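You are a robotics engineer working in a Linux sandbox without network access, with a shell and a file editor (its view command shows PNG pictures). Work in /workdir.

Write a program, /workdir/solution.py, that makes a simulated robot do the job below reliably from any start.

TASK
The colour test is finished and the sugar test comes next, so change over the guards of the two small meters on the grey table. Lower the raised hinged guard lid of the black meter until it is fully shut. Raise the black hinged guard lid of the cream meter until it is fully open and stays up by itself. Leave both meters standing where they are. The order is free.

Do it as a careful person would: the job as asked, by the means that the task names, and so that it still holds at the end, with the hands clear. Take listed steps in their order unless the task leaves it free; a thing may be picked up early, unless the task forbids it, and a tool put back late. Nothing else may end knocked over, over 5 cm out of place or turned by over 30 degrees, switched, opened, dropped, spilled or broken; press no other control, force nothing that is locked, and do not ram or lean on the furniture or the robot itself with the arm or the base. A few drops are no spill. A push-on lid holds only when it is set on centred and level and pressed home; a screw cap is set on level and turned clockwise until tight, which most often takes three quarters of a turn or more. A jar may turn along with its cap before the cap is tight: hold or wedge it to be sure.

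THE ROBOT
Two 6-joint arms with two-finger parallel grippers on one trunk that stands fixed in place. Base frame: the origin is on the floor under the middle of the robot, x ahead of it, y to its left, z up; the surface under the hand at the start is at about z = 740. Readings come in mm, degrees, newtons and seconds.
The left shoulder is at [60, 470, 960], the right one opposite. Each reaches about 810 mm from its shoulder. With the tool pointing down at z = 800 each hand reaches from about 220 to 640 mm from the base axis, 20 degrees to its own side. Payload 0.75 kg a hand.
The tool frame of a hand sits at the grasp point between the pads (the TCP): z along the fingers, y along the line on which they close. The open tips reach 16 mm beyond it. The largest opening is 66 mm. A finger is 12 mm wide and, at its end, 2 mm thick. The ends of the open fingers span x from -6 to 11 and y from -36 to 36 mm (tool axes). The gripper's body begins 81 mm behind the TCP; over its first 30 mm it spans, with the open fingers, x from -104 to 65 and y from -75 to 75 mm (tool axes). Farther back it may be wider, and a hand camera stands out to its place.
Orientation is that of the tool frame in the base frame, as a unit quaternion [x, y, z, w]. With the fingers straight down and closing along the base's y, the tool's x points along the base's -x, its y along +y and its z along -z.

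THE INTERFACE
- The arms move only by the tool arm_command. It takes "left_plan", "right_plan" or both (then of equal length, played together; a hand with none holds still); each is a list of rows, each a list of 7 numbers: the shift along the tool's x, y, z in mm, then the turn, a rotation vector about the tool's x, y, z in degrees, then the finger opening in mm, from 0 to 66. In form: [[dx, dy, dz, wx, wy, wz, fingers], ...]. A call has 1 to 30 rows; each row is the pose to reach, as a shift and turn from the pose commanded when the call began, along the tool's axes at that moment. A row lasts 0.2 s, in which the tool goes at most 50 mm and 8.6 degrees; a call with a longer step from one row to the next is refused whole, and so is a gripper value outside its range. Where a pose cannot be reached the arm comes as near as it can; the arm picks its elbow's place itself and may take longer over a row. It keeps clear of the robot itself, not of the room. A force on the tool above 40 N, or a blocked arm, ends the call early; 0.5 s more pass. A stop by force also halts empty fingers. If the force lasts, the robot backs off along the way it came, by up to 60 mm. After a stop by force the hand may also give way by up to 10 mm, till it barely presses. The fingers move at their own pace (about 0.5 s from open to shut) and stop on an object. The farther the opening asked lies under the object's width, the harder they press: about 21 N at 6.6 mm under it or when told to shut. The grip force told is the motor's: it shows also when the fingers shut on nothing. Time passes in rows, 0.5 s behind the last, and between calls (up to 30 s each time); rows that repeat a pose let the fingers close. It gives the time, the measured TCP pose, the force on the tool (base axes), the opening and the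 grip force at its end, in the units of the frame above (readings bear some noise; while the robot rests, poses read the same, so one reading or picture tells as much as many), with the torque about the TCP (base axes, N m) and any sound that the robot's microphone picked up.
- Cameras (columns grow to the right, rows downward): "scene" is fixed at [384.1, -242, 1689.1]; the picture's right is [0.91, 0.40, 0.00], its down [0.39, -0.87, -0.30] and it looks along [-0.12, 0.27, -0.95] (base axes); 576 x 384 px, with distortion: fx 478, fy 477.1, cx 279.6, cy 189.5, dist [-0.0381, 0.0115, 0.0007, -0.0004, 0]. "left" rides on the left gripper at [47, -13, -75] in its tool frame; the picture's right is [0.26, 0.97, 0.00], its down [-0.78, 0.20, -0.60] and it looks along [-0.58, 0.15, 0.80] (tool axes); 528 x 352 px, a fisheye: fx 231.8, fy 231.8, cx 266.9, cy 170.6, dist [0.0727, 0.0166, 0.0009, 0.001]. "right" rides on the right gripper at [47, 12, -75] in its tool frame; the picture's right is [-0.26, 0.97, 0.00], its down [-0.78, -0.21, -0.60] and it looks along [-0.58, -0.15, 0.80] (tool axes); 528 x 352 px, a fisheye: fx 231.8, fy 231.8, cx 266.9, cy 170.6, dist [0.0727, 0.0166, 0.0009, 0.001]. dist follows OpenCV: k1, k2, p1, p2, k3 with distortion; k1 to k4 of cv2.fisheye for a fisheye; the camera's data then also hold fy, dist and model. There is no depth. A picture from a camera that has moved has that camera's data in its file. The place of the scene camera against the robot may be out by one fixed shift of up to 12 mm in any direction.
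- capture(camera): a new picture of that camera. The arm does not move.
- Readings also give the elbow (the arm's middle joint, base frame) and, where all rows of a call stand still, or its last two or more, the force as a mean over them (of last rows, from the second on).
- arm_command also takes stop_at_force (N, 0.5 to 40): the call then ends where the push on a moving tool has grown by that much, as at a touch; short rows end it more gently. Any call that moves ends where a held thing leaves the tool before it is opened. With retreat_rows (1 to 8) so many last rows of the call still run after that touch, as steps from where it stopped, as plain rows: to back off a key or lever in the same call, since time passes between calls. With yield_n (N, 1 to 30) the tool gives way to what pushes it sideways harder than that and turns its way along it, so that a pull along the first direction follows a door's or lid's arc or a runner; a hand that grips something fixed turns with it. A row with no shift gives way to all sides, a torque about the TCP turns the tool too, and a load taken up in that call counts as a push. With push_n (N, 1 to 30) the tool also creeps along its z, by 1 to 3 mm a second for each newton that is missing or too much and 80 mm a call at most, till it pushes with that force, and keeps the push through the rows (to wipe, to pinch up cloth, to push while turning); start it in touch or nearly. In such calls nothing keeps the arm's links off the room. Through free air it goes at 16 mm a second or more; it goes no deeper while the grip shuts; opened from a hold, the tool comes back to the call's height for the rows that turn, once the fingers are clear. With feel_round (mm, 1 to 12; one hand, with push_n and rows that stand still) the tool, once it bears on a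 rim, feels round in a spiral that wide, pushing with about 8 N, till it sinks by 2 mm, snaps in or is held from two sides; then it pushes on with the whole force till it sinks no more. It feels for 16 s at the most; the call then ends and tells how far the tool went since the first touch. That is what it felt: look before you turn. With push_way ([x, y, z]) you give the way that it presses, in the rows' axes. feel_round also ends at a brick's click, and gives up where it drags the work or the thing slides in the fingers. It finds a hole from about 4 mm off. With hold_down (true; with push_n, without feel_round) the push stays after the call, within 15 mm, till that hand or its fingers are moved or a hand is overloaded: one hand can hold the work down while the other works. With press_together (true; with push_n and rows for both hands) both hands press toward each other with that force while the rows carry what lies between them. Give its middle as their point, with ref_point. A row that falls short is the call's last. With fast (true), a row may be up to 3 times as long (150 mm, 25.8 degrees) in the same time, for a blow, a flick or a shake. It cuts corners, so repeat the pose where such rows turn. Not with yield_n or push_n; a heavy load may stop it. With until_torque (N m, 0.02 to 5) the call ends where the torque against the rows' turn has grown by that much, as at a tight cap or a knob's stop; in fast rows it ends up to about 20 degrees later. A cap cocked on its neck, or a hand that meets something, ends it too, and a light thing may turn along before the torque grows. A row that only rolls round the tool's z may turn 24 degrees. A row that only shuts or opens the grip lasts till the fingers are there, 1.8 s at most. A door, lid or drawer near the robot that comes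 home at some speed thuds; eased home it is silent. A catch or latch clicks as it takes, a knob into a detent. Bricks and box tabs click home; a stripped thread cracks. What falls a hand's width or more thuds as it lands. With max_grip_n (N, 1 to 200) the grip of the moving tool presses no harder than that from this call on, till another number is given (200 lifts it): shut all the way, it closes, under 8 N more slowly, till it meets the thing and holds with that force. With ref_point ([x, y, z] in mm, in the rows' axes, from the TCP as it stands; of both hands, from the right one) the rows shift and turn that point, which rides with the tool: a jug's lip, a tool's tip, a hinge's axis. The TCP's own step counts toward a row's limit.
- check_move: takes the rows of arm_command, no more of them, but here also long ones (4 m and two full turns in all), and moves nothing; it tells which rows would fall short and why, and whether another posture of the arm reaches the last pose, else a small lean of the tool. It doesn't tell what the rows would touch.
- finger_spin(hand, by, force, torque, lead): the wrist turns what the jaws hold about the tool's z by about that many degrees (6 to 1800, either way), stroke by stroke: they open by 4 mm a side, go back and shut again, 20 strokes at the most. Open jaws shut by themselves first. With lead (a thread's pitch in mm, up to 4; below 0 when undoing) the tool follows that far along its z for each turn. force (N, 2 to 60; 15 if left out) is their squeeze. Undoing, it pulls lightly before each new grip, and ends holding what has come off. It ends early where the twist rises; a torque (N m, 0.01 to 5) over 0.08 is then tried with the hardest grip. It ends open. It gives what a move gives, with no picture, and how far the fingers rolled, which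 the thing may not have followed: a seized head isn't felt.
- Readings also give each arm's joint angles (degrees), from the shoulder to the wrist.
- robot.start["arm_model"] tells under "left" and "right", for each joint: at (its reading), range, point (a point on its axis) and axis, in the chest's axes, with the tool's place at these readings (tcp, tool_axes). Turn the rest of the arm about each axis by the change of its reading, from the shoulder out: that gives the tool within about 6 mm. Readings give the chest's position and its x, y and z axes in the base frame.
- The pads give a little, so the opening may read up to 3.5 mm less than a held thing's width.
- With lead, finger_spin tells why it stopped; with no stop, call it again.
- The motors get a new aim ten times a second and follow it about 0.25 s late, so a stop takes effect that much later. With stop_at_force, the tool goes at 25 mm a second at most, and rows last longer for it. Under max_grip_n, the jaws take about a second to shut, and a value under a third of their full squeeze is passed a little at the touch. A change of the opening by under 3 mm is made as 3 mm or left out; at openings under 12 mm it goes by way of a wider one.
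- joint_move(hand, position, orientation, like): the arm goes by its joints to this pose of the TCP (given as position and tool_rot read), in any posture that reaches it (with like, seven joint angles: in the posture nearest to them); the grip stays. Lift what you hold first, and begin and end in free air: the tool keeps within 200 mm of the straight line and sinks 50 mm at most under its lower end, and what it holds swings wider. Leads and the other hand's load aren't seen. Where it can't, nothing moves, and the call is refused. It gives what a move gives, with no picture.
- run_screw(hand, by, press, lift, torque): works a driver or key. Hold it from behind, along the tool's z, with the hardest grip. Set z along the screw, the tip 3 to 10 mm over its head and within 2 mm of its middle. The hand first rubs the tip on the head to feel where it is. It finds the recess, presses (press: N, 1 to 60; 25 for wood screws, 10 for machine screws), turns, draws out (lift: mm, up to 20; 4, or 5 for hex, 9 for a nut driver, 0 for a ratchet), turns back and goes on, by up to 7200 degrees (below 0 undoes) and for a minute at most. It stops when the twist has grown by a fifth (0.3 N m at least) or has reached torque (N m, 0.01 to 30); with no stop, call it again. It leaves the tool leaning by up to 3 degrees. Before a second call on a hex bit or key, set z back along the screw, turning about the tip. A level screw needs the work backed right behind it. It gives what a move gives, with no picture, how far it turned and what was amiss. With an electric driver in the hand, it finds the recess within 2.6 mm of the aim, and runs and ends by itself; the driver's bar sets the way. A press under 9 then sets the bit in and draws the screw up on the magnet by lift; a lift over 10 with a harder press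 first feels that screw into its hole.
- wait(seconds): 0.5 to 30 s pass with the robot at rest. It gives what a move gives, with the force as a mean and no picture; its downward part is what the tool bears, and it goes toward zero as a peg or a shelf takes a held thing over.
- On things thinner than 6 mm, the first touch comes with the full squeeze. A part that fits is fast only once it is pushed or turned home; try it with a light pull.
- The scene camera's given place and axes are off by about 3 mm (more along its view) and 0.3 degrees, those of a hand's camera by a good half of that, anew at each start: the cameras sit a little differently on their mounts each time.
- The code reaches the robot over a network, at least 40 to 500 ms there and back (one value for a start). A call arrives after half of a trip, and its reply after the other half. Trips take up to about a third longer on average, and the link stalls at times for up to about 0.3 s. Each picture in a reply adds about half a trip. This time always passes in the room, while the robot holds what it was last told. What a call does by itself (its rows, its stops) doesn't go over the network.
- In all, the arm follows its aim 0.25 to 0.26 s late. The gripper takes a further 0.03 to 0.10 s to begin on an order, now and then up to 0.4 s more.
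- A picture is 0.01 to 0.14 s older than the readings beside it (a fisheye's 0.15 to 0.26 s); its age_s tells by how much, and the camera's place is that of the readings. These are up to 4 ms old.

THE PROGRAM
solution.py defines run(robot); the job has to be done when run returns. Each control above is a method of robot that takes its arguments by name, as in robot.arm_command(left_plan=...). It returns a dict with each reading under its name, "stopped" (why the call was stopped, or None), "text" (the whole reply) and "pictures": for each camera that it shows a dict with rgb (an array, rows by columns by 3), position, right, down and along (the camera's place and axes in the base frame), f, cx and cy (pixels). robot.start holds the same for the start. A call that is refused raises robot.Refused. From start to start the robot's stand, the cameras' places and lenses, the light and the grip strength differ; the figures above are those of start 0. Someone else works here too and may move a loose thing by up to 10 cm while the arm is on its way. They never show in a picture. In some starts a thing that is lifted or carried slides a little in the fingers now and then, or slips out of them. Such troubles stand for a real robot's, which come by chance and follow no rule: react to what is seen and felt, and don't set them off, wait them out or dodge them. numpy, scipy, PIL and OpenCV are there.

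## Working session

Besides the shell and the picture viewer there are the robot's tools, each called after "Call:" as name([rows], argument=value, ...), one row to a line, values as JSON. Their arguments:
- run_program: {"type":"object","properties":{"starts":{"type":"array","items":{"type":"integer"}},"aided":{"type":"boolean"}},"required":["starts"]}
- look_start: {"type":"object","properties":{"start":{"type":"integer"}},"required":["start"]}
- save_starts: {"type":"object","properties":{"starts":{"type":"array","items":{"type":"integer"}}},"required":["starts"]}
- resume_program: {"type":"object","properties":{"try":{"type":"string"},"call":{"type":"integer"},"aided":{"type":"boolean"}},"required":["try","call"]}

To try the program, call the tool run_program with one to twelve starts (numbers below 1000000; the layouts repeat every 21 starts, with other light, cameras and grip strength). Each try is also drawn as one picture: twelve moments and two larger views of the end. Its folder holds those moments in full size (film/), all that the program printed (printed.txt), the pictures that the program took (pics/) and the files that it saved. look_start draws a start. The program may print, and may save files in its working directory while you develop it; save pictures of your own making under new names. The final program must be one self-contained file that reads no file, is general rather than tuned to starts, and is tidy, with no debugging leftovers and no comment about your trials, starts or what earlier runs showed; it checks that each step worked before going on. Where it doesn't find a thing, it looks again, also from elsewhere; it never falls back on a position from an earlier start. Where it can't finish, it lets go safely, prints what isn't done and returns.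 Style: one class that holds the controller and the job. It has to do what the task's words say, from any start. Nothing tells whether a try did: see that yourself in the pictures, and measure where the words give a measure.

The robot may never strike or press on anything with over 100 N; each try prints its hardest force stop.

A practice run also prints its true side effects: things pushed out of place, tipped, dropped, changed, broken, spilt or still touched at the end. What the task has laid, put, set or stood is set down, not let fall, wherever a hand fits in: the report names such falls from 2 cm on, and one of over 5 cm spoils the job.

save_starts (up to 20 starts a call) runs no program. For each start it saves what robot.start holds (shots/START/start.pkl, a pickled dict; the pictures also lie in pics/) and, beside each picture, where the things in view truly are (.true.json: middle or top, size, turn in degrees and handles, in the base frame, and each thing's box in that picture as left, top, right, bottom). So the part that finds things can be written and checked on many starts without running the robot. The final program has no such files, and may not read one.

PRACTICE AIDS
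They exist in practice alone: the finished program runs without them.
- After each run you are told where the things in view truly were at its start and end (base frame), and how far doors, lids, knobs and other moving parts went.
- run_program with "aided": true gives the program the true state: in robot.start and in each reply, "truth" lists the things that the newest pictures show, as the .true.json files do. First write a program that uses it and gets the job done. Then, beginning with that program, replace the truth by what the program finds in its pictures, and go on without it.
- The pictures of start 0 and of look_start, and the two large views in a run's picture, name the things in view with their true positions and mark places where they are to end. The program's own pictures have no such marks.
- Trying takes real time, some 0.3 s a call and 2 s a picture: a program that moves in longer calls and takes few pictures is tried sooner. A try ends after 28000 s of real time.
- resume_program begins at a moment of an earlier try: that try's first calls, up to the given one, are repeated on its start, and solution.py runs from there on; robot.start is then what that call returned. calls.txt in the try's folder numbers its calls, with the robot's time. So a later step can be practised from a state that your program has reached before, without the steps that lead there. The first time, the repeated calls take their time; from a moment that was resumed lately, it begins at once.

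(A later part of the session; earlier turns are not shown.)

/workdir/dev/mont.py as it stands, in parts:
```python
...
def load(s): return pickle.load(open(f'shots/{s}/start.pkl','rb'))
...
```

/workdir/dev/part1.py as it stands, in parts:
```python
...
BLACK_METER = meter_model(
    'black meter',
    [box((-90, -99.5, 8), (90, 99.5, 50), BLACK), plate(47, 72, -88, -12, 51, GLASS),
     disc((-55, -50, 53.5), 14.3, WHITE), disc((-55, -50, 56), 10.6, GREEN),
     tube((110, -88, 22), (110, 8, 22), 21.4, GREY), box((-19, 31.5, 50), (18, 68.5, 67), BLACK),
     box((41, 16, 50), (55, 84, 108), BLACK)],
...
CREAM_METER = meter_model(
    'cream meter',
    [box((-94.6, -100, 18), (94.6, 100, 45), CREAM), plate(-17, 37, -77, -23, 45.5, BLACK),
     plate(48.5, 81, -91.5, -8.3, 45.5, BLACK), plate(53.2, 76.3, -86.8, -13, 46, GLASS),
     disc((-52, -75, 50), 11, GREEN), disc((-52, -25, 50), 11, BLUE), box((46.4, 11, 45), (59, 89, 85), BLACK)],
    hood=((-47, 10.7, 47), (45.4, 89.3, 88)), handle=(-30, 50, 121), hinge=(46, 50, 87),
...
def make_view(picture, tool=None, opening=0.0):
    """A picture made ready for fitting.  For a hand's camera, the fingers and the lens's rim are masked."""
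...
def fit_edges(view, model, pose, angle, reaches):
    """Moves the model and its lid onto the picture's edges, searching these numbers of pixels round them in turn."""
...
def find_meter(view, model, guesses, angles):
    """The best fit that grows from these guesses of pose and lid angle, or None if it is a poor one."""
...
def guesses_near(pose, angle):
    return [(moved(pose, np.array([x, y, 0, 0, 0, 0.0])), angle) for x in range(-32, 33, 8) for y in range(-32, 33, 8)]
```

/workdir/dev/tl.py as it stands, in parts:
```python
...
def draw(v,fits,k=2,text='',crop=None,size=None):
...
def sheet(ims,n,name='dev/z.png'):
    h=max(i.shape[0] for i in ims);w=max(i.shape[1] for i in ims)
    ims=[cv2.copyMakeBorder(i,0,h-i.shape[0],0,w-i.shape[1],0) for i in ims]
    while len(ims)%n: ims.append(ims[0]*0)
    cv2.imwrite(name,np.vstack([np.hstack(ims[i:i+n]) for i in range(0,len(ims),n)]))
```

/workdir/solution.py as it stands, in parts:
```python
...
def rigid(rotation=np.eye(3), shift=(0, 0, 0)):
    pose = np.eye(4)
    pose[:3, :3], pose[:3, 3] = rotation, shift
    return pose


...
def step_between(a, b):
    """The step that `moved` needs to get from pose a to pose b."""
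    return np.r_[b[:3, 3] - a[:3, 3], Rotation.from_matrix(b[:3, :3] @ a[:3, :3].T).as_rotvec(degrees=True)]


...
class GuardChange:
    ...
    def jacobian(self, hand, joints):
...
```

View /workdir/runs/006_start1/film.png

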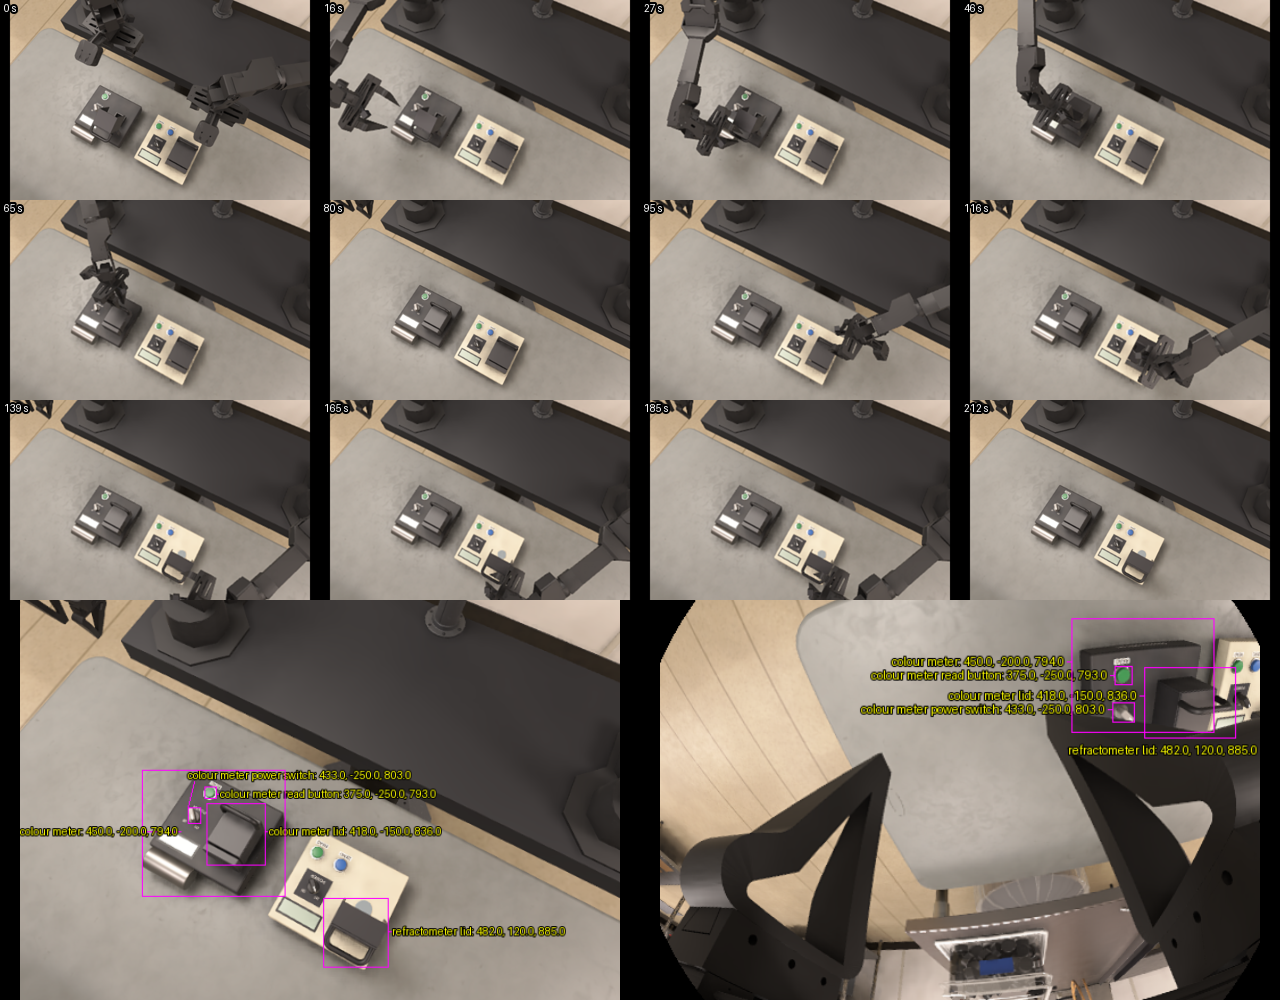

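```bash
cd /workdir; cat runs/006_start1/debug.txt | cut -c1-200 | sed 's/<set_lid//' | awk 'NR<30 || NR>62' | grep -v "FIT cream"
```

```text
  1   4.6 l go<travel<park<locate 18 to [ 300.  480. 1080.] err [-2.   1.9  1.  -0.9 -0.1 -0.1] F 8 w 65.9 0.0 J [ -4 -23   0 109   1  94  -4]
  2   8.9 r go<travel<park<locate 16 to [ 300. -480. 1080.] err [-2.5 -0.5 -1.7  1.1 -0.1  0.1] F 13 w 65.9 0.0 J [ -3 -23   0 109   1  94  -4]
  3   FIT black meter sc 44 su 0.76/0.86 doubt 1.07 1.1s
  4  16.4 r go<travel<hover 25 to [ 521.  -215.4 1040. ] err [ 2.1  0.8 -8.4 -0.5  0.7 -0.1] F 18 w 65.9 0.0 J [ 18  36   0  48  32  96 114]
  5  18.1 r go<travel<hover 3 to [ 542.9 -203.3  983.9] err [ 0.3  1.4 -9.4 -0.3  0.8  0.1] F 26 w 65.9 0.1 J [ 18  42   0  48  32  91 111]
  6   FIT black meter sc 36 su 0.72/0.64 doubt 1.00 0.9s
      SEE observe<hover a 115.9 pos [ 428.5 -196.5  731. ] twist [ 3.7  1.  -1.9] bar [ -2.9   3.  105.6] TRUE a 115.0 at [451.0, -200.0] yaw 0
  7  21.4 r go<take_handle 6 to [ 538.2 -169.5  925.5] err [ 3.1 -2.2 -3.8 -0.2  0.3 -0.6] F 28 w 65.9 0.1 J [ 22  49   0  44  29  90 114]
  8  22.7 r go<take_handle 1 to [ 538.2 -169.5  925.5] err [-1.3 -1.9 -2.3  0.1  0.6 -0.1] F 17 w 65.9 0.1 J [ 22  48   0  45  30  90 113]
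  9  24.0 r go<take_handle 1 to [ 538.2 -169.5  925.5] err [-1.6  0.6 -1.4 -0.3  0.   0.5] F 29 w 65.9 0.0 J [ 22  48   0  44  29  90 113]
 10   FIT black meter sc 29 su 0.70/0.59 doubt 0.85 1.1s
      SEE observe<take_handle a 112.6 pos [ 428.  -195.6  729.7] twist [ 4.1  1.3 -2.3] bar [ 1.7 -2.1 44.6] TRUE a 111.6 at [451.0, -200.0] yaw 0
 11  27.0 r go<take_handle 3 to [ 532.1 -160.   913.1] err [-2.4  6.1 -7.5 -0.2  0.7  0.1] F 21 w 28.0 0.0 J [ 24  51   0  43  29  90 115]
 12  28.4 r go<take_handle 2 to [ 532.1 -160.   913.1] err [ -1.9   1.3 -10.5  -0.7   0.7   0.2] F 32 w 28.0 0.1 J [ 24  51   0  44  29  90 114]
 13  30.1 r go<take_handle 3 to [ 532.1 -160.   913.1] err [ 0.5 -0.2 -2.8 -0.4  0.2  0.2] F 9 w 28.0 0.1 J [ 23  51   0  43  29  90 114]
 14  31.4 r go<take_handle 1 to [ 532.1 -160.   913.1] err [ 0.8  1.2  1.8  0.4 -0.1 -0. ] F 35 w 28.0 0.0 J [ 23  50   0  43  30  90 114]
 15  32.6 r go<take_handle 1 to [ 532.1 -160.   913.1] err [-0.1 -0.   0.5  0.1 -0.3 -0.1] F 35 w 28.0 0.1 J [ 23  50   0  45  29  89 114]
 16  35.3 r go<take_handle 8 to [ 525.2 -146.1  889.8] err [ 0.5  0.5  5.   0.4 -0.3 -0.1] F 10 w 27.8 0.0 J [ 25  51   0  46  30  86 114]
 17  36.8 r go<take_handle 2 to [ 525.2 -146.1  889.8] err [-0.5  0.4 -0.8  0.1  0.2 -0.2] F 27 w 27.8 0.0 J [ 25  51   0  46  30  86 114]
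 18  38.7 r grip<take_handle 3 to [ 524.7 -145.7  889. ] err [-0.2  0.4 -0.2 -0.  -0.   0.1] F 23 w 13.0 0.0 J [ 25  51   0  46  30  87 114]
 19  41.9 r swing 11 to [ 497.  -146.2  910. ] err [-0.5 -0.6 -2.6 -0.3  0.6  0.2] F 28 w 13.0 0.0 J [ 28  40   0  62  26  77 112]
 20   FIT black meter NONE 0.7s
 21  46.1 r swing 11 to [ 462.6 -146.3  915.3] err [-0.6 -0.4  0.1 -0.1 -0.5  0.1] F 22 w 13.0 0.5 J [ 32  28   0  81  21  63 111]
 22   FIT black meter NONE 0.7s
 23  50.4 r swing 11 to [ 429.5 -146.4  904.5] err [-0.9  0.2  2.2  0.  -0.8 -0. ] F 19 w 13.0 0.6 J [ 37  20   0  95  14  48 114]
 24   FIT black meter NONE 0.7s
 25  54.4 r swing 10 to [ 407.3 -146.5  883.5] err [-0.5  0.1  3.2 -0.1 -0.7  0. ] F 17 w 13.0 0.1 J [ 42  17   0 106   6  35 122]
 26   FIT black meter NONE 0.6s
!! arm_command thud None
      SEE observe<swing a 26.1 pos [430.2  67.3 734.6] twist [-0.7  1.3  2.2] bar [-2.1  1.9  2.7] TRUE a 26.6 at [430.0, 70.0] yaw 0
 56 115.5 l swing 11 to [456.7 118.2 904.4] err [-0.8 -0.5  0.7 -0.1  0.3 -0.3] F 17 w 13.0 0.6 J [ 34  30   0  81  24  58 111]
      SEE observe<swing a 51.4 pos [429.3  67.5 734.4] twist [-0.4  1.6  2.1] bar [-1.1  1.5  2.9] TRUE a 51.8 at [430.0, 70.0] yaw 0
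 58 119.8 l swing 11 to [495.  118.5 904.1] err [-1.  -0.4 -0.2 -0.3  0.4  0.2] F 21 w 13.0 0.1 J [ 30  40   0  63  29  73 112]
      SEE observe<swing a 77.1 pos [430.2  67.6 734.8] twist [-0.3  1.4  2. ] bar [0.  1.7 0.8] TRUE a 78.5 at [430.0, 70.0] yaw 0
 60 123.8 l swing 10 to [528.3 118.7 888.7] err [ 1.8 -0.6  0.1 -0.1 -0.1  0. ] F 17 w 13.0 0.0 J [ 27  51   0  48  31  79 112]
      SEE observe<swing a 107.4 pos [428.6  67.5 735.3] twist [-0.2  1.9  1.8] bar [-1.7 -0.5  3.8] TRUE a 107.3 at [430.0, 70.0] yaw 0
 62 127.3 l swing 7 to [532.3 118.7 884.3] err [ 0.6  0.  -3.7 -0.4  0.3 -0.3] F 17 w 13.1 0.2 J [ 26  51   0  50  32  77 110]
      SEE observe<swing a 109.1 pos [428.7  67.4 735.1] twist [-0.5  1.8  1.4] bar [ 1.9  1.8 -1. ] TRUE a 109.4 at [430.0, 70.0] yaw 0
 64 130.6 l grip<let_go 3 to [532.9 118.7 880.6] err [-0.1 -0.1  0.1 -0.1 -0.1 -0.1] F 2 w 23.2 0.1 J [ 26  51   0  50  32  77 110]
 65 132.2 l go<let_go 3 to [534.2 122.7 887.4] err [ 1.4 -0.6 -1.4  0.2  0.1  0.4] F 8 w 23.2 0.2 J [ 26  51   0  49  32  78 111]
 66 133.9 l go<let_go 3 to [536.  127.8 895.9] err [ 0.5  1.1 -4.   0.   0.3  0.4] F 28 w 23.2 0.1 J [ 25  50   0  49  32  78 110]
 67 135.3 l go<let_go 2 to [536.  127.8 895.9] err [0.4 1.4 0.4 0.  0.2 0.1] F 8 w 23.2 0.1 J [ 25  50   0  49  32  79 110]
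 68 137.2 l go<let_go 4 to [538.4 134.9 907.6] err [ 0.1 -0.2  1.1  0.2  0.  -0.2] F 8 w 23.2 0.1 J [ 25  49   0  47  32  82 111]
 69 138.6 l go 2 to [540.5 148.5 935.7] err [-0.6  0.9  1.5  0.   0.5  0. ] F 27 w 65.4 0.0 J [ 24  45   0  48  30  83 112]
      SEE observe a 103.5 pos [428.9  67.7 735.5] twist [-0.4  1.8  1.6] bar [ 2.2  5.6 59.5] TRUE a 103.7 at [430.0, 70.0] yaw 0
 71 141.1 l go<take_handle 2 to [533.6 141.  928.6] err [-0.7  1.7  3.7  0.1 -0.1  0. ] F 8 w 65.4 0.0 J [ 25  45   0  49  30  83 112]
 72 142.3 l go<take_handle 1 to [533.6 141.  928.6] err [ 0.4 -0.5 -0.1 -0.  -0.1  0.3] F 20 w 65.4 0.1 J [ 25  46   0  49  30  82 113]
      SEE observe<take_handle a 103.9 pos [427.8  67.5 735.1] twist [-0.2  2.1  1.6] bar [-0.5  0.9 47.6] TRUE a 103.7 at [430.0, 70.0] yaw 0
 74 145.5 l go<take_handle 4 to [530.5 132.4 913.3] err [-0.3 -0.1 -2.7 -0.   0.   0.1] F 6 w 28.5 0.0 J [ 26  47   0  50  31  81 112]
 75 146.7 l go<take_handle 1 to [530.5 132.4 913.3] err [ 0.1  1.1 -1.5  0.   0.2 -0.1] F 25 w 28.5 0.1 J [ 25  48   0  49  31  81 112]
 76 149.2 l go<take_handle 7 to [525.3 118.6 889.5] err [ 0.2  0.6 -2.5  0.1  0.3  0. ] F 6 w 28.5 0.1 J [ 27  50   0  50  32  78 112]
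 77 150.5 l go<take_handle 1 to [525.3 118.6 889.5] err [-1.5 -0.3 -5.8  0.2  0.5  0.2] F 28 w 28.5 0.0 J [ 27  50   0  51  32  78 112]
 78 152.0 l go<take_handle 2 to [525.3 118.6 889.5] err [-0.5  0.3 -2.2  0.1  0.3 -0.2] F 9 w 28.5 0.1 J [ 27  49   0  50  32  78 112]
 79 153.2 l go<take_handle 1 to [525.3 118.6 889.5] err [-0.8  0.2 -3.1  0.2  0.3  0. ] F 29 w 28.5 0.0 J [ 27  49   0  51  32  78 112]
 80 154.4 l go<take_handle 1 to [525.3 118.6 889.5] err [-0.6  0.3  1.6 -0.1 -0.2 -0.2] F 9 w 28.5 0.2 J [ 27  49   0  51  32  78 112]
 81 156.3 l grip<take_handle 3 to [524.7 118.9 891.1] err [ 0.2 -0.2  2.3 -0.2 -0.2 -0.1] F 7 w 13.4 0.1 J [ 27  49   0  51  32  78 112]
 82 159.5 l swing 11 to [534.6 118.7 881. ] err [-0.7 -0.7  8.6 -0.3 -0.6 -0.5] F 11 w 13.9 1.5 J [ 27  49   0  50  32  76 110]
      SEE observe<swing a 109.5 pos [428.4  66.9 735.4] twist [-0.6  2.   1.6] bar [-2.9  0.9  6.6] TRUE a 109.6 at [430.0, 70.0] yaw 0
 84 162.5 l grip<let_go 3 to [533.9 118.  889.6] err [ 1.2  0.5 -0.9 -0.  -0.1  0.1] F 18 w 23.0 0.2 J [ 27  50   0  50  32  76 110]
 85 163.9 l go<let_go 2 to [536.4 122.6 895.5] err [ 2.   0.4 -4.   0.3 -0.1  0.3] F 7 w 23.0 0.2 J [ 26  50   0  49  31  77 111]
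 86 165.4 l go<let_go 2 to [536.4 122.6 895.5] err [-2.4  0.9 -3.2  0.   0.4 -0.2] F 12 w 22.9 0.0 J [ 26  49   0  51  32  77 110]
 87 166.8 l go<let_go 2 to [536.4 122.6 895.5] err [-1.5  0.4 -0.7  0.   0.2 -0.2] F 20 w 23.0 0.0 J [ 26  49   0  50  32  77 110]
 88 168.5 l go<let_go 3 to [537.9 127.7 903.9] err [ 1.5  0.1  1.4  0.  -0.5  0.1] F 12 w 23.0 0.2 J [ 26  48   0  49  31  78 111]
 89 170.3 l go<let_go 4 to [540.1 134.8 915.8] err [-0.1 -0.4  4.5 -0.  -0.1 -0.2] F 8 w 23.0 0.1 J [ 25  48   0  48  31  81 111]
 90 171.8 l go<let_go 2 to [540.1 134.8 915.8] err [-0.2  1.   0.3  0.1  0.1  0. ] F 25 w 23.0 0.1 J [ 25  48   0  48  31  80 111]
 91 173.2 l go 2 to [540.6 148.1 935.7] err [-1.   1.6 -0.7  0.1  0.1  0.2] F 27 w 65.9 0.2 J [ 24  45   0  50  30  81 111]
      SEE observe a 105.4 pos [428.2  67.5 735.6] twist [-0.4  2.1  1.6] bar [ 3.2  4.3 58.9] TRUE a 105.1 at [430.0, 70.0] yaw 0
 93 175.9 l go<take_handle 2 to [535.  140.9 926.9] err [-0.7  1.   4.9 -0.  -0.  -0.2] F 25 w 65.9 0.1 J [ 25  46   0  49  30  82 112]
 94 177.2 l go<take_handle 1 to [535.  140.9 926.9] err [-1.3  0.2 -2.   0.2  0.3  0. ] F 8 w 65.9 0.0 J [ 25  46   0  49  30  82 112]
      SEE observe<take_handle a 105.8 pos [426.7  67.9 734.4] twist [0.1 2.4 1.5] bar [ 0.6 -0.5 46.4] TRUE a 105.1 at [430.0, 70.0] yaw 0
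 96 180.0 l go<take_handle 4 to [531.7 133.  910.7] err [-1.7  1.2  1.2 -0.2  0.1 -0. ] F 9 w 27.8 0.1 J [ 25  47   0  51  32  80 112]
 97 181.2 l go<take_handle 1 to [531.7 133.  910.7] err [-1.8  0.6 -2.3  0.1  0.7 -0.2] F 25 w 27.8 0.1 J [ 25  48   0  50  32  81 112]
 98 182.5 l go<take_handle 1 to [531.7 133.  910.7] err [-0.4 -0.6 -2.1  0.3  0.1  0.1] F 22 w 27.8 0.0 J [ 26  48   0  50  31  80 112]
 99 183.8 l go<take_handle 1 to [531.7 133.  910.7] err [-3.4  0.3 -6.2  0.4  0.7 -0.4] F 23 w 27.8 0.0 J [ 26  48   0  51  31  80 112]
100 185.2 l go<take_handle 2 to [531.7 133.  910.7] err [-0.4  0.3  1.1  0.2  0.3 -0.2] F 9 w 27.8 0.1 J [ 25  48   0  49  31  81 112]
101 187.9 l go<take_handle 8 to [526.4 119.1 887. ] err [-1.3 -0.5  0.2 -0.1 -0.1 -0.1] F 7 w 27.8 0.2 J [ 27  49   0  52  32  77 111]
102 189.8 l grip<take_handle 3 to [525.1 118.6 887.2] err [-0.9 -0.2 -2.7  0.2  0.4  0.1] F 17 w 13.0 0.0 J [ 27  49   0  52  32  77 111]
103 192.7 l swing 9 to [533.5 119.1 880.3] err [-0.9 -0.9 -2.7  0.1  0.2 -1. ] F 9 w 13.1 0.0 J [ 27  51   0  50  32  76 110]
      SEE observe<swing a 109.5 pos [427.8  67.  735.1] twist [-0.3  2.3  1.7] bar [ 3.1  2.3 -3.3] TRUE a 109.1 at [430.0, 70.0] yaw 0
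105 195.4 l grip<let_go 3 to [532.6 118.2 877.6] err [ 0.5  0.1  0.1 -0.   0.2  0.3] F 19 w 23.0 0.0 J [ 27  51   0  50  32  76 110]
106 196.8 l go<let_go 2 to [534.5 122.3 884.5] err [ 2.  -1.1 -0.9  0.1 -0.3  0.3] F 7 w 23.2 0.4 J [ 26  51   0  49  32  77 111]
107 198.5 l go<let_go 3 to [536.3 127.3 892.9] err [ 0.2  1.  -3.3  0.1  0.3  0.2] F 28 w 23.0 0.0 J [ 26  50   0  49  32  79 110]
108 200.6 l go<let_go 5 to [538.9 134.4 904.8] err [ 0.4  0.8 -0.4 -0.1  0.4 -0. ] F 7 w 23.0 0.0 J [ 25  49   0  47  32  81 111]
109 202.0 l go 2 to [540.3 148.2 935.3] err [-1.9  2.9  1.   0.1  0.2 -0.3] F 23 w 65.8 0.2 J [ 24  44   0  50  30  82 110]
      SEE observe a 102.5 pos [428.6  67.5 735.2] twist [-0.3  1.9  1.6] bar [ 4.7  6.  59.1] TRUE a 102.6 at [430.0, 70.0] yaw 0
111 205.4 l go<travel<park 6 to [ 505.1  173.3 1040. ] err [ 0.2  2.2  4.5  0.  -0.3  0.2] F 8 w 65.8 0.0 J [ 23  33   0  50  30  92 115]
112 211.6 l go<travel<park 25 to [ 300.  480. 1080.] err [-4.8  3.   6.7 -0.9 -1.3 -0. ] F 12 w 65.8 0.1 J [ -4 -25   0 110   1  92  -5]
```

```bash
cd /workdir; cat > dev/lag.py <<'E'
import sys,pickle; sys.path.insert(0,'.'); sys.dont_write_bytecode=True
from solution import *
np.set_printoptions(precision=2,suppress=True,linewidth=190,floatmode='fixed',sign=' ')
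J6=[0,1,3,4,5,6]
def series(run,h):
    L=pickle.load(open(f'runs/{run}/calls.pkl','rb')); st=L[0][2]
    job=GuardChange(SimpleNamespace(start=st))
    T=lambda r: rigid(Rotation.from_quat(r[h+'_tool_rot']).as_matrix(),r[h+'_position'])
    C=T(st); q0=np.array(st[h+'_joint angles']); out=[]; e0=np.zeros(6)
    for i,(n,k,r) in enumerate(L):
        if h+'_plan' not in k: continue
        row=k[h+'_plan'][-1]; C=C@rigid(Rotation.from_rotvec(row[3:6],degrees=True).as_matrix(),row[:3])
        q=np.array(r[h+'_joint angles']); J=job.jacobian(h,q)[:,J6]
        e=np.linalg.solve(J,step_between(T(r),C))
        tau=J[:3].T@np.array(r[h+'_force'])*180/np.pi/1000+J[3:].T@np.array(r[h+'_ft_torque'])
        dq=(q-q0)[J6]; out.append(np.r_[i,len(k[h+'_plan'])-2,dq,dq+e-e0,e,tau]); q0=q; e0=e
    return np.array(out)
if __name__=='__main__':
    o=series(sys.argv[1],sys.argv[2])
    for r in o: print('%3d %2d'%(r[0],r[1]),'dq',r[2:8][[1,2,4]],'dcmd',r[8:14][[1,2,4]],'lag',r[14:20],'tau',r[20:26][[0,1,2,4]])
E
python dev/lag.py 006_start1 left | tail -62
```

```text
  1 18 dq [-37.80  32.80   4.30] dcmd [-38.40  32.14   4.36] lag [ 1.09 -0.60 -0.66 -0.89  0.06  1.08] tau [ 0.35  1.65  1.71 -0.66]
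 37  1 dq [ 1.40  0.60 -0.50] dcmd [ 2.77  1.28 -0.86] lag [ 0.91  0.77  0.02 -1.08 -0.30  0.81] tau [-0.52 -0.82 -1.70  0.20]
 40 23 dq [ 25.20 -14.90 -34.00] dcmd [ 25.11 -15.19 -34.34] lag [ 0.06  0.68 -0.27 -0.10 -0.63 -0.01] tau [-0.21  1.08  4.59  3.04]
 41  4 dq [  3.40  10.50 -13.70] dcmd [  3.29  11.39 -13.65] lag [-0.21  0.57  0.62  0.37 -0.58 -0.78] tau [-0.22 -2.52 -2.49 -0.41]
 42  1 dq [ 0.00 -0.20  0.00] dcmd [-2.07 -0.81  0.20] lag [-0.09 -1.49  0.00 -0.10 -0.38 -0.10] tau [-0.06  2.16  0.53 -0.15]
 43  1 dq [-1.60  0.40 -0.10] dcmd [-1.44  0.90 -0.11] lag [ 0.15 -1.33  0.51 -0.76 -0.39  0.64] tau [ 0.18 -0.03 -4.01 -2.14]
 45  8 dq [  7.90   4.40 -14.60] dcmd [  9.86   4.37 -14.97] lag [ 0.35  0.63  0.48 -1.12 -0.77  0.87] tau [-0.70 -2.88 -2.45 -0.46]
 46  1 dq [ 0.10 -0.40 -0.60] dcmd [-0.03 -1.04 -0.14] lag [ 0.11  0.50 -0.16 -0.36 -0.31  0.23] tau [-0.19 -0.81  0.86  0.96]
 48  4 dq [ 3.10 -1.70 -0.10] dcmd [ 3.28 -2.16  0.25] lag [ 0.16  0.68 -0.62 -0.47  0.04  0.22] tau [ 0.31  0.66  4.39  2.47]
 49  1 dq [ 0.10 -0.40  0.00] dcmd [ 0.02 -0.31  0.25] lag [-0.04  0.60 -0.52 -0.97  0.29  0.68] tau [ 1.10  0.81  4.00  1.85]
 50  1 dq [ 0.00  0.50  0.10] dcmd [-0.81  1.10  0.23] lag [-0.21 -0.21  0.07 -0.08  0.42 -0.09] tau [ 0.12 -1.10 -3.10 -1.60]
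 51  1 dq [ 0.00 -0.60  0.80] dcmd [-0.41 -1.16  0.27] lag [-0.10 -0.62 -0.49  0.07 -0.11 -0.16] tau [ 0.24  2.59  2.79  1.05]
 52  8 dq [ 4.60 -1.70 -3.30] dcmd [ 5.82 -1.43 -3.82] lag [ 0.12  0.60 -0.22 -0.26 -0.63  0.11] tau [ 0.73  0.11  3.86  2.44]
 53  3 dq [ 0.10  0.00 -0.50] dcmd [ 0.09 -0.01 -0.01] lag [ 0.12  0.59 -0.23 -0.51 -0.15  0.50] tau [ 0.00 -1.22  0.24  0.68]
 54 11 dq [  1.70 -10.60  15.70] dcmd [  1.72 -10.95  16.10] lag [-0.16  0.61 -0.58 -0.27  0.26  0.05] tau [ 0.80  1.44  5.20  2.63]
 56 11 dq [  6.30 -13.90  15.00] dcmd [  6.21 -13.65  14.53] lag [-0.17  0.53 -0.34 -0.05 -0.22 -0.02] tau [ 1.38  1.10  4.90  2.94]
 58 11 dq [ 11.00 -17.80  14.50] dcmd [ 11.09 -18.26  14.99] lag [-0.12  0.62 -0.80 -0.29  0.27  0.19] tau [ 1.81  1.67  5.22  3.67]
 60 10 dq [ 10.10 -15.10   6.50] dcmd [  9.72 -14.42   5.75] lag [-0.14  0.24 -0.11  0.07 -0.48 -0.30] tau [ 2.27  0.97  3.77  3.88]
 62  7 dq [ 0.10  1.70 -2.30] dcmd [-0.12  2.34 -2.48] lag [ 0.01  0.02  0.52 -0.48 -0.65  0.35] tau [-1.37 -4.88 -4.97 -2.03]
 64  3 dq [-0.10  0.00  0.00] dcmd [-0.03 -0.14  0.11] lag [ 0.01  0.09  0.39 -0.53 -0.54  0.58] tau [ 0.55 -0.29  0.11  0.25]
 65  3 dq [ 0.00 -1.00  1.10] dcmd [-1.94 -1.15  1.48] lag [-0.21 -1.85  0.23 -0.34 -0.16 -0.04] tau [-0.17  1.28 -0.59 -1.31]
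 66  3 dq [-1.00  0.80  0.50] dcmd [-1.23  0.89  0.99] lag [-0.07 -2.08  0.32 -0.29  0.32 -0.11] tau [-2.80 -0.87 -5.75 -6.05]
 67  2 dq [-0.10 -0.60  0.80] dcmd [-0.13 -1.15  0.53] lag [ 0.23 -2.11 -0.24 -0.58  0.06 -0.19] tau [-0.12  4.31  2.39 -0.17]
 68  4 dq [-0.50 -1.70  2.20] dcmd [-0.69 -1.17  1.93] lag [-0.10 -2.30  0.30 -0.33 -0.22 -0.02] tau [ 0.56  4.10  2.30 -0.09]
 69  2 dq [-3.70  1.30  1.30] dcmd [-3.75  2.05  1.18] lag [ 0.03 -2.36  1.05 -0.67 -0.34 -0.10] tau [-2.27 -1.32 -5.84 -5.93]
 71  2 dq [ 0.00  0.90 -0.20] dcmd [ 2.64  0.50 -0.37] lag [ 0.23  0.28  0.65 -0.15 -0.50  0.17] tau [-0.36 -3.66 -2.53 -0.33]
 72  1 dq [ 0.60 -0.40 -0.30] dcmd [ 0.61 -1.24 -0.06] lag [ 0.19  0.29 -0.19 -0.14 -0.26 -0.37] tau [ 1.77  1.44  4.66  4.52]
 74  4 dq [ 1.50  0.80 -1.70] dcmd [ 1.56  1.28 -1.42] lag [ 0.19  0.35  0.30 -0.21  0.02 -0.19] tau [-0.51 -2.89 -1.84 -0.09]
 75  1 dq [ 0.20 -0.60  0.80] dcmd [ 0.00 -1.06  0.72] lag [ 0.08  0.16 -0.16 -0.55 -0.06  0.20] tau [ 2.78  2.17  5.46  4.51]
 76  7 dq [ 1.90  1.30 -3.10] dcmd [ 1.73  2.57 -3.76] lag [ 0.27 -0.01  1.11 -0.20 -0.72  0.11] tau [-0.29 -2.76 -1.75 -0.05]
 77  1 dq [ 0.00  0.60 -0.60] dcmd [-1.97  0.19 -0.24] lag [ 0.18 -1.98  0.69 -0.27 -0.36 -0.27] tau [-3.09 -1.10 -5.59 -5.12]
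 78  2 dq [-0.10 -0.50  0.50] dcmd [-0.44 -0.84  0.47] lag [ 0.05 -2.32  0.35 -0.59 -0.40 -0.18] tau [-0.30  4.64  2.52 -0.23]
 79  1 dq [-0.20  0.50 -0.30] dcmd [-0.37  1.22 -0.59] lag [ 0.15 -2.49  1.08 -0.51 -0.69  0.05] tau [-3.16 -0.88 -5.62 -5.26]
 80  1 dq [-0.40  0.00  0.10] dcmd [-0.05 -1.22  0.73] lag [ 0.02 -2.14 -0.14 -0.21 -0.06 -0.00] tau [-0.09  4.59  2.17 -0.56]
 81  3 dq [-0.10 -0.40  0.20] dcmd [ 0.13 -0.42  0.17] lag [ 0.03 -1.91 -0.16 -0.28 -0.09  0.12] tau [ 0.31  3.74  2.04 -0.18]
 82 11 dq [ 0.70 -0.50 -1.90] dcmd [ 3.07 -0.20 -2.83] lag [-0.08  0.46  0.14 -0.57 -1.01 -0.01] tau [ 0.47 -1.79  1.12  2.88]
 84  3 dq [ 0.10 -0.10 -0.10] dcmd [-0.07  0.04 -0.01] lag [ 0.02  0.29  0.28 -0.60 -0.92  0.04] tau [ 2.13  0.45  3.72  3.99]
 85  2 dq [ 0.00 -0.60  0.60] dcmd [-2.45 -0.78  1.45] lag [-0.02 -2.16  0.10 -0.30 -0.07 -0.09] tau [ 0.04  3.53  2.17  0.11]
 86  2 dq [-0.60  1.20  0.20] dcmd [-0.43  1.17  0.44] lag [ 0.23 -1.99  0.07 -0.41  0.17  0.11] tau [-1.52  1.33 -1.56 -2.72]
 87  2 dq [ 0.00 -0.50  0.30] dcmd [ 1.88 -1.13  0.30] lag [ 0.21 -0.11 -0.56 -0.66  0.17  0.29] tau [ 2.22  2.77  5.15  4.05]
 88  3 dq [-0.50 -1.20  1.00] dcmd [-2.48 -0.94  1.23] lag [-0.01 -2.09 -0.30 -0.45  0.40  0.23] tau [-1.39  2.15 -0.88 -2.41]
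 89  4 dq [-0.80 -1.30  2.60] dcmd [-0.83 -0.70  1.90] lag [-0.05 -2.12  0.30 -0.22 -0.30  0.02] tau [ 1.24  3.63  2.50  0.43]
 90  2 dq [ 0.00  0.80 -0.60] dcmd [ 0.56  0.93 -0.67] lag [ 0.02 -1.56  0.43 -0.20 -0.37 -0.17] tau [-2.56 -1.58 -5.13 -4.54]
 91  2 dq [-3.00  1.70  1.00] dcmd [-3.19  0.99  1.95] lag [ 0.06 -1.75 -0.27 -0.55  0.59  0.29] tau [-2.47 -0.95 -5.57 -5.70]
 93  2 dq [ 1.00 -1.20  1.20] dcmd [ 2.98 -1.21  0.58] lag [ 0.29  0.23 -0.28 -0.21 -0.03  0.26] tau [ 2.47  2.14  5.59  4.78]
 94  1 dq [ 0.40  0.50 -0.60] dcmd [ 0.42  0.98 -0.56] lag [ 0.23  0.25  0.20 -0.17  0.01 -0.18] tau [-0.68 -2.60 -2.45 -0.92]
 96  4 dq [ 0.70  1.50 -1.80] dcmd [ 1.29  0.94 -1.62] lag [ 0.38  0.85 -0.37 -0.43  0.19  0.17] tau [-1.05 -4.25 -2.96 -0.49]
 97  1 dq [ 0.90 -1.00  0.70] dcmd [ 0.63 -1.06  0.55] lag [ 0.43  0.58 -0.43 -0.71  0.04  0.23] tau [ 1.97  0.97  4.86  4.51]
 98  1 dq [ 0.00 -0.10 -0.50] dcmd [-1.93  0.24 -0.57] lag [ 0.30 -1.35 -0.09 -0.43 -0.03 -0.04] tau [-2.36 -1.26 -4.56 -4.00]
 99  1 dq [ 0.00  0.80  0.10] dcmd [-0.25  0.84  0.42] lag [ 0.03 -1.60 -0.05 -0.23  0.29  0.13] tau [-2.55  0.29 -4.15 -4.68]
100  2 dq [-0.10 -1.20  0.60] dcmd [-0.32 -0.89 -0.08] lag [ 0.04 -1.82  0.26 -0.09 -0.39 -0.02] tau [ 0.95  3.67  2.79  0.68]
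101  8 dq [ 1.20  2.60 -4.20] dcmd [ 3.64  2.22 -3.78] lag [ 0.19  0.62 -0.12 -0.24  0.03  0.10] tau [-1.32 -2.75 -2.05 -0.41]
102  3 dq [ 0.30  0.00  0.00] dcmd [ 0.07 -0.07 -0.02] lag [ 0.13  0.39 -0.18 -0.24  0.01 -0.05] tau [ 1.45  1.22  3.70  3.10]
103  9 dq [ 1.70 -2.00 -0.40] dcmd [ 1.15 -1.40 -0.98] lag [-0.09 -0.16  0.42 -0.40 -0.56  0.36] tau [ 1.39 -0.80  1.22  2.05]
105  3 dq [ 0.00 -0.10  0.00] dcmd [-0.07  0.02 -0.03] lag [-0.03 -0.23  0.54 -0.50 -0.59  0.08] tau [ 2.10  1.07  4.04  3.82]
106  2 dq [ 0.00 -1.10  0.90] dcmd [-1.54 -1.55  1.75] lag [-0.17 -1.77  0.09 -0.26  0.26  0.03] tau [ 0.03  2.06  0.04 -1.38]
107  3 dq [-0.70  0.20  1.30] dcmd [-0.97  0.31  1.43] lag [-0.06 -2.04  0.20 -0.18  0.39 -0.16] tau [-2.90 -0.33 -5.32 -5.91]
108  5 dq [-0.60 -1.70  2.60] dcmd [-0.98 -1.72  2.04] lag [ 0.01 -2.42  0.18 -0.68 -0.17  0.15] tau [ 0.03  3.37  1.20 -0.91]
109  2 dq [-5.00  2.80  0.60] dcmd [-4.38  2.39  1.02] lag [ 0.04 -1.80 -0.23 -0.63  0.25  0.33] tau [-1.65  0.25 -4.18 -4.90]
111  6 dq [-11.60   0.00  10.30] dcmd [-11.66  -0.28  10.27] lag [ 0.13 -1.86 -0.50 -0.49  0.22  0.23] tau [ 0.26  3.87  2.25 -0.17]
112 25 dq [-58.00  59.50   0.40] dcmd [-56.68  60.15  -0.20] lag [ 1.00 -0.54  0.14 -1.06 -0.38  0.91] tau [ 0.27 -0.09 -3.43 -1.50]
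```

```bash
cd /workdir; cat > dev/lag2.py <<'E'
from lag import *
def fk(arm,q):
    pose=np.eye(4)
    for axis, point, change in zip(arm['axis'], arm['point'], np.array(q) - arm['at']):
        rotation = Rotation.from_rotvec(np.multiply(axis, change), degrees=True).as_matrix()
        pose = pose @ rigid(rotation, point - rotation @ point)
    return rigid(shift=(0,0,960))@pose@rigid(np.array(arm['tool_axes']).T,arm['tcp'])
if __name__=='__main__':
  for run in ['006_start0','006_start1']:
    L=pickle.load(open(f'runs/{run}/calls.pkl','rb')); st=L[0][2]
    for h in ['left','right']:
        T=lambda r: rigid(Rotation.from_quat(r[h+'_tool_rot']).as_matrix(),r[h+'_position'])
        E=np.array([step_between(fk(st['arm_model'][h],r[h+'_joint angles']),T(r)) for n,k,r in L if h+'_plan' in k])
        print(run,h,'mean',E.mean(0),'sd',E.std(0))
        print(np.array([np.r_[T(r)[:3,3],r[h+'_tool_rot']] for n,k,r in L if n=='arm_command' and h+'_plan' not in k][5:9])*[1,1,1,100,100,100,100])
    F=pickle.load(open(f'runs/{run}/fits.pkl','rb'))
    for i,n,lens,tool,g,a,f,tr,s in F:
        if tool is None: continue
        h='left' if n[0]=='c' else 'right'
        C=rigid(np.c_[lens['right'],lens['down'],lens['along']],lens['position']); X=np.linalg.inv(tool)@C
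        print(i,h,X[:3,3],X[:3,2]*57.3,X[2,0]*57.3)
E
python dev/lag2.py
```

```text
006_start0 left mean [ 0.02 -0.08 -0.14  0.01 -0.01 -0.00] sd [ 0.27  0.20  0.25  0.05  0.05  0.06]
[[ 298.20  480.70 1081.20    0.00  100.00   -0.80    0.70]
 [ 298.20  480.70 1081.40    0.00  100.00   -0.80    0.70]
 [ 298.10  480.70 1081.50    0.00  100.00   -0.80    0.70]
 [ 298.10  480.90 1081.70    0.00  100.00   -0.80    0.80]]
006_start0 right mean [ 0.01 -0.13 -0.08 -0.02  0.01 -0.00] sd [ 0.25  0.21  0.24  0.05  0.05  0.06]
[[ 299.90 -482.20 1077.90    2.60   99.90    1.70   -1.60]
 [ 299.90 -482.20 1077.80    2.60   99.90    1.70   -1.60]
 [ 299.90 -482.20 1077.60    2.60   99.90    1.70   -1.60]
 [ 300.00 -482.20 1077.50    2.60   99.90    1.70   -1.60]]
6 right [ 46.82  12.08 -75.93] [-33.02  -8.86  45.98] 0.12581729972565464
10 right [ 47.01  12.10 -76.37] [-32.99  -8.81  46.02] 0.07169684314023539
16 right [ 47.08  12.15 -75.90] [-33.02  -8.82  46.00] -0.022999371801258803
18 right [ 47.19  12.26 -76.20] [-33.09  -8.77  45.95] -0.0289158335347893
20 right [ 46.92  11.88 -76.17] [-32.98  -8.77  46.03] 0.017727122101311478
22 right [ 47.07  12.11 -76.39] [-33.06  -8.75  45.97] -0.03307569763215959
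24 right [ 47.01  12.23 -76.28] [-33.04  -8.85  45.98] 0.036827240888701436
30 right [ 47.02  12.45 -76.17] [-33.02  -8.82  45.99] 0.04293805996657793
38 left [ 46.92 -12.27 -74.95] [-33.09   8.73  45.96] 0.03707585145847965
42 left [ 46.68 -12.50 -75.00] [-33.07   8.76  45.97] -0.02261431028792145
49 left [ 46.91 -12.46 -75.15] [-33.04   8.75  45.99] -0.07072079057833822
51 left [ 46.95 -13.03 -75.11] [-33.05   8.81  45.97] -0.14421536730546683
53 left [ 46.84 -12.59 -74.95] [-33.05   8.78  45.97] 0.0028615007187336597
55 left [ 46.77 -12.35 -74.97] [-33.12   8.73  45.94] 0.0413921870469987
57 left [ 46.84 -12.52 -75.18] [-33.09   8.79  45.95] -0.07398763545457807
65 left [ 46.69 -12.85 -75.36] [-33.00   8.82  46.00] -0.05547951316255031
006_start1 left mean [ 0.09  0.05  0.08 -0.01 -0.01  0.01] sd [ 0.25  0.29  0.30  0.06  0.05  0.07]
[[ 297.90  482.20 1084.10    0.00  100.00   -0.90    0.60]
 [ 297.90  482.20 1084.30    0.00  100.00   -0.90    0.60]
 [ 297.80  482.20 1084.40    0.00  100.00   -0.90    0.60]
 [ 297.80  482.20 1084.50    0.00  100.00   -0.90    0.60]]
006_start1 right mean [ 0.08 -0.03 -0.01 -0.01  0.01  0.00] sd [ 0.25  0.24  0.31  0.06  0.06  0.06]
[[ 298.80 -481.50 1081.90   -2.80   99.90   -2.70    1.70]
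 [ 298.90 -481.50 1081.90   -2.80   99.90   -2.70    1.70]
 [ 299.00 -481.50 1081.90   -2.80   99.90   -2.70    1.70]
 [ 299.30 -481.40 1082.10   -2.80   99.90   -2.70    1.70]]
6 right [ 47.37  13.22 -76.13] [-33.04  -8.77  45.99] -0.026607823082322655
10 right [ 47.64  12.89 -75.96] [-33.07  -8.68  45.98] -0.1044371972952226
20 right [ 47.47  12.88 -76.05] [-33.09  -8.69  45.97] -0.0858257438564285
22 right [ 47.18  13.10 -76.03] [-33.02  -8.75  46.00] -0.00709097670579386
24 right [ 47.12  13.09 -76.38] [-33.04  -8.71  46.00] -0.0703739477926248
26 right [ 47.13  13.24 -76.28] [-33.00  -8.70  46.03] -0.1158216240163475
28 right [ 47.21  13.16 -75.87] [-33.02  -8.70  46.01] -0.03734712814575177
34 right [ 47.08  13.13 -75.78] [-33.11  -8.71  45.95] -0.06272916881288726
44 left [ 46.99 -11.96 -74.45] [-33.10   8.75  45.94] 0.027142829451976623
47 left [ 46.93 -12.23 -75.12] [-33.04   8.73  46.00] 0.047814309275878604
55 left [ 47.05 -12.37 -75.01] [-33.04   8.74  46.00] -0.0008967956441565541
57 left [ 46.84 -12.21 -75.03] [-32.96   8.63  46.06] 0.09654374964395705
59 left [ 47.02 -12.18 -74.86] [-33.04   8.66  46.01] 0.02809171376554188
61 left [ 46.89 -12.79 -74.65] [-33.05   8.76  45.98] 0.01466607681579663
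63 left [ 46.67 -12.84 -74.81] [-33.05   8.69  45.99] 0.06696614824852729
70 left [ 46.81 -12.51 -74.96] [-33.07   8.71  45.97] 0.01960276922337852
73 left [ 46.97 -12.48 -74.97] [-33.03   8.74  46.00] -0.04906614756329646
83 left [ 46.87 -12.57 -74.87] [-33.03   8.65  46.02] 0.1053321551817203
92 left [ 46.87 -12.50 -75.16] [-33.05   8.65  46.00] 0.046886141553885444
95 left [ 46.92 -12.32 -74.75] [-33.06   8.71  45.98] -0.03184516728624401
104 left [ 46.96 -12.45 -74.86] [-32.99   8.70  46.04] 0.06537832767700547
110 left [ 47.02 -12.68 -74.86] [-33.08   8.77  45.96] -0.0070177408435716845
```

```bash
cd /workdir; cat > dev/fv.py <<'E'
from tl import *
def load(run):
    out=[]
    for i,n,lens,tool,g,a,f,tr,s in pickle.load(open(f'runs/{run}/fits.pkl','rb')):
        M=BLACK_METER if n[0]=='b' else CREAM_METER
        h=None
        if tool is not None:
            h=min(['left','right'],key=lambda h:np.linalg.norm(tool[:3,3]-s[h+'_position']))
        v=make_view(lens,tool,s[h+'_gripper_width'] if h else 0)
        tn='colour meter lid' if n[0]=='b' else 'refractometer lid'
        out.append(SimpleNamespace(run=run,i=i,M=M,v=v,guess=g,angles=a,fit=f and SimpleNamespace(**f),true=tr[tn]['now'] if tn in tr else None,hand=h,w=s[h+'_gripper_width'] if h else 0))
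    return out
if __name__=='__main__':
    part1.MIN_SCORE,part1.MIN_SUPPORT=-100,0
    ims=[]
    for run in sys.argv[1:]:
        for e in load(run):
            if e.fit is None and e.hand:
                f=find_meter(e.v,e.M,guesses_near(*e.guess),e.angles)
                g=fit_edges(e.v,e.M,*e.guess,(10,7,5,4,3,2,2))
                d=lambda f:'none' if f is None else 'sc %.0f su %.2f a %.1f d%s'%(f.score,f.support,f.angle,step_between(e.guess[0],f.pose))
                print(run,e.i,'true',e.true,'guess %.1f'%e.guess[1],'|',d(f),'|',d(g))
                ims.append(draw(e.v,[(e.M,g)],1,'%s %d'%(run,e.i)))
    sheet(ims[:12],3)
E
python dev/fv.py 006_start0 006_start1
```

```text
006_start0 16 true 86.5 guess 87.6 | sc 8 su 0.61 a 87.9 d[-2.1  0.3  4.1 -0.1  0.2 -0.9] | sc 8 su 0.61 a 88.0 d[-2.   0.1  4.  -0.2  0.1 -0.8]
006_start0 18 true 60.4 guess 60.6 | sc 8 su 0.71 a 59.9 d[-1.8  0.6 -0.6 -0.   0.4 -0.5] | sc 8 su 0.71 a 60.0 d[-1.7  0.6 -0.6 -0.   0.3 -0.5]
006_start0 20 true 32.4 guess 33.6 | sc 9 su 0.69 a 32.5 d[-1.9 -0.6 -3.  -0.3  0.1 -0.4] | sc 8 su 0.69 a 33.1 d[-1.9 -0.6 -2.9 -0.4  0.3 -0.3]
006_start0 22 true 8.8 guess 8.0 | sc 10 su 0.73 a 5.4 d[-2.4 -1.3 -4.1 -0.3  1.6 -0.3] | sc 10 su 0.73 a 5.5 d[-2.4 -1.4 -4.1 -0.3  1.5 -0.3]
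006_start0 24 true -0.0 guess 0.0 | sc 10 su 0.73 a -2.2 d[-2.1 -2.1 -3.1 -0.2  0.9 -0.5] | sc 10 su 0.73 a -2.2 d[-2.1 -2.1 -3.1 -0.2  0.9 -0.5]
006_start1 20 true 83.6 guess 85.6 | sc 5 su 0.56 a 85.9 d[ 1.4 -2.  -0.6  0.2 -0.8  0.7] | sc 5 su 0.56 a 86.0 d[ 1.5 -2.  -0.6  0.2 -0.8  0.7]
006_start1 22 true 55.7 guess 58.6 | sc 5 su 0.57 a 55.4 d[ 1.3 -0.7  2.   0.5  0.5  0.3] | sc 5 su 0.52 a 57.1 d[ 2.4 -1.2  0.8  0.2  0.1  0.7]
006_start1 24 true 28.3 guess 31.6 | sc 8 su 0.67 a 27.8 d[3.4 0.7 1.3 0.4 0.5 0.7] | sc 8 su 0.68 a 27.7 d[3.4 0.7 1.3 0.4 0.5 0.7]
006_start1 26 true 3.6 guess 8.0 | sc 9 su 0.70 a 4.4 d[ 4.9  2.1  4.2  0.6 -0.3  0.8] | sc 9 su 0.70 a 4.4 d[ 5.   2.1  4.3  0.6 -0.4  0.8]
```

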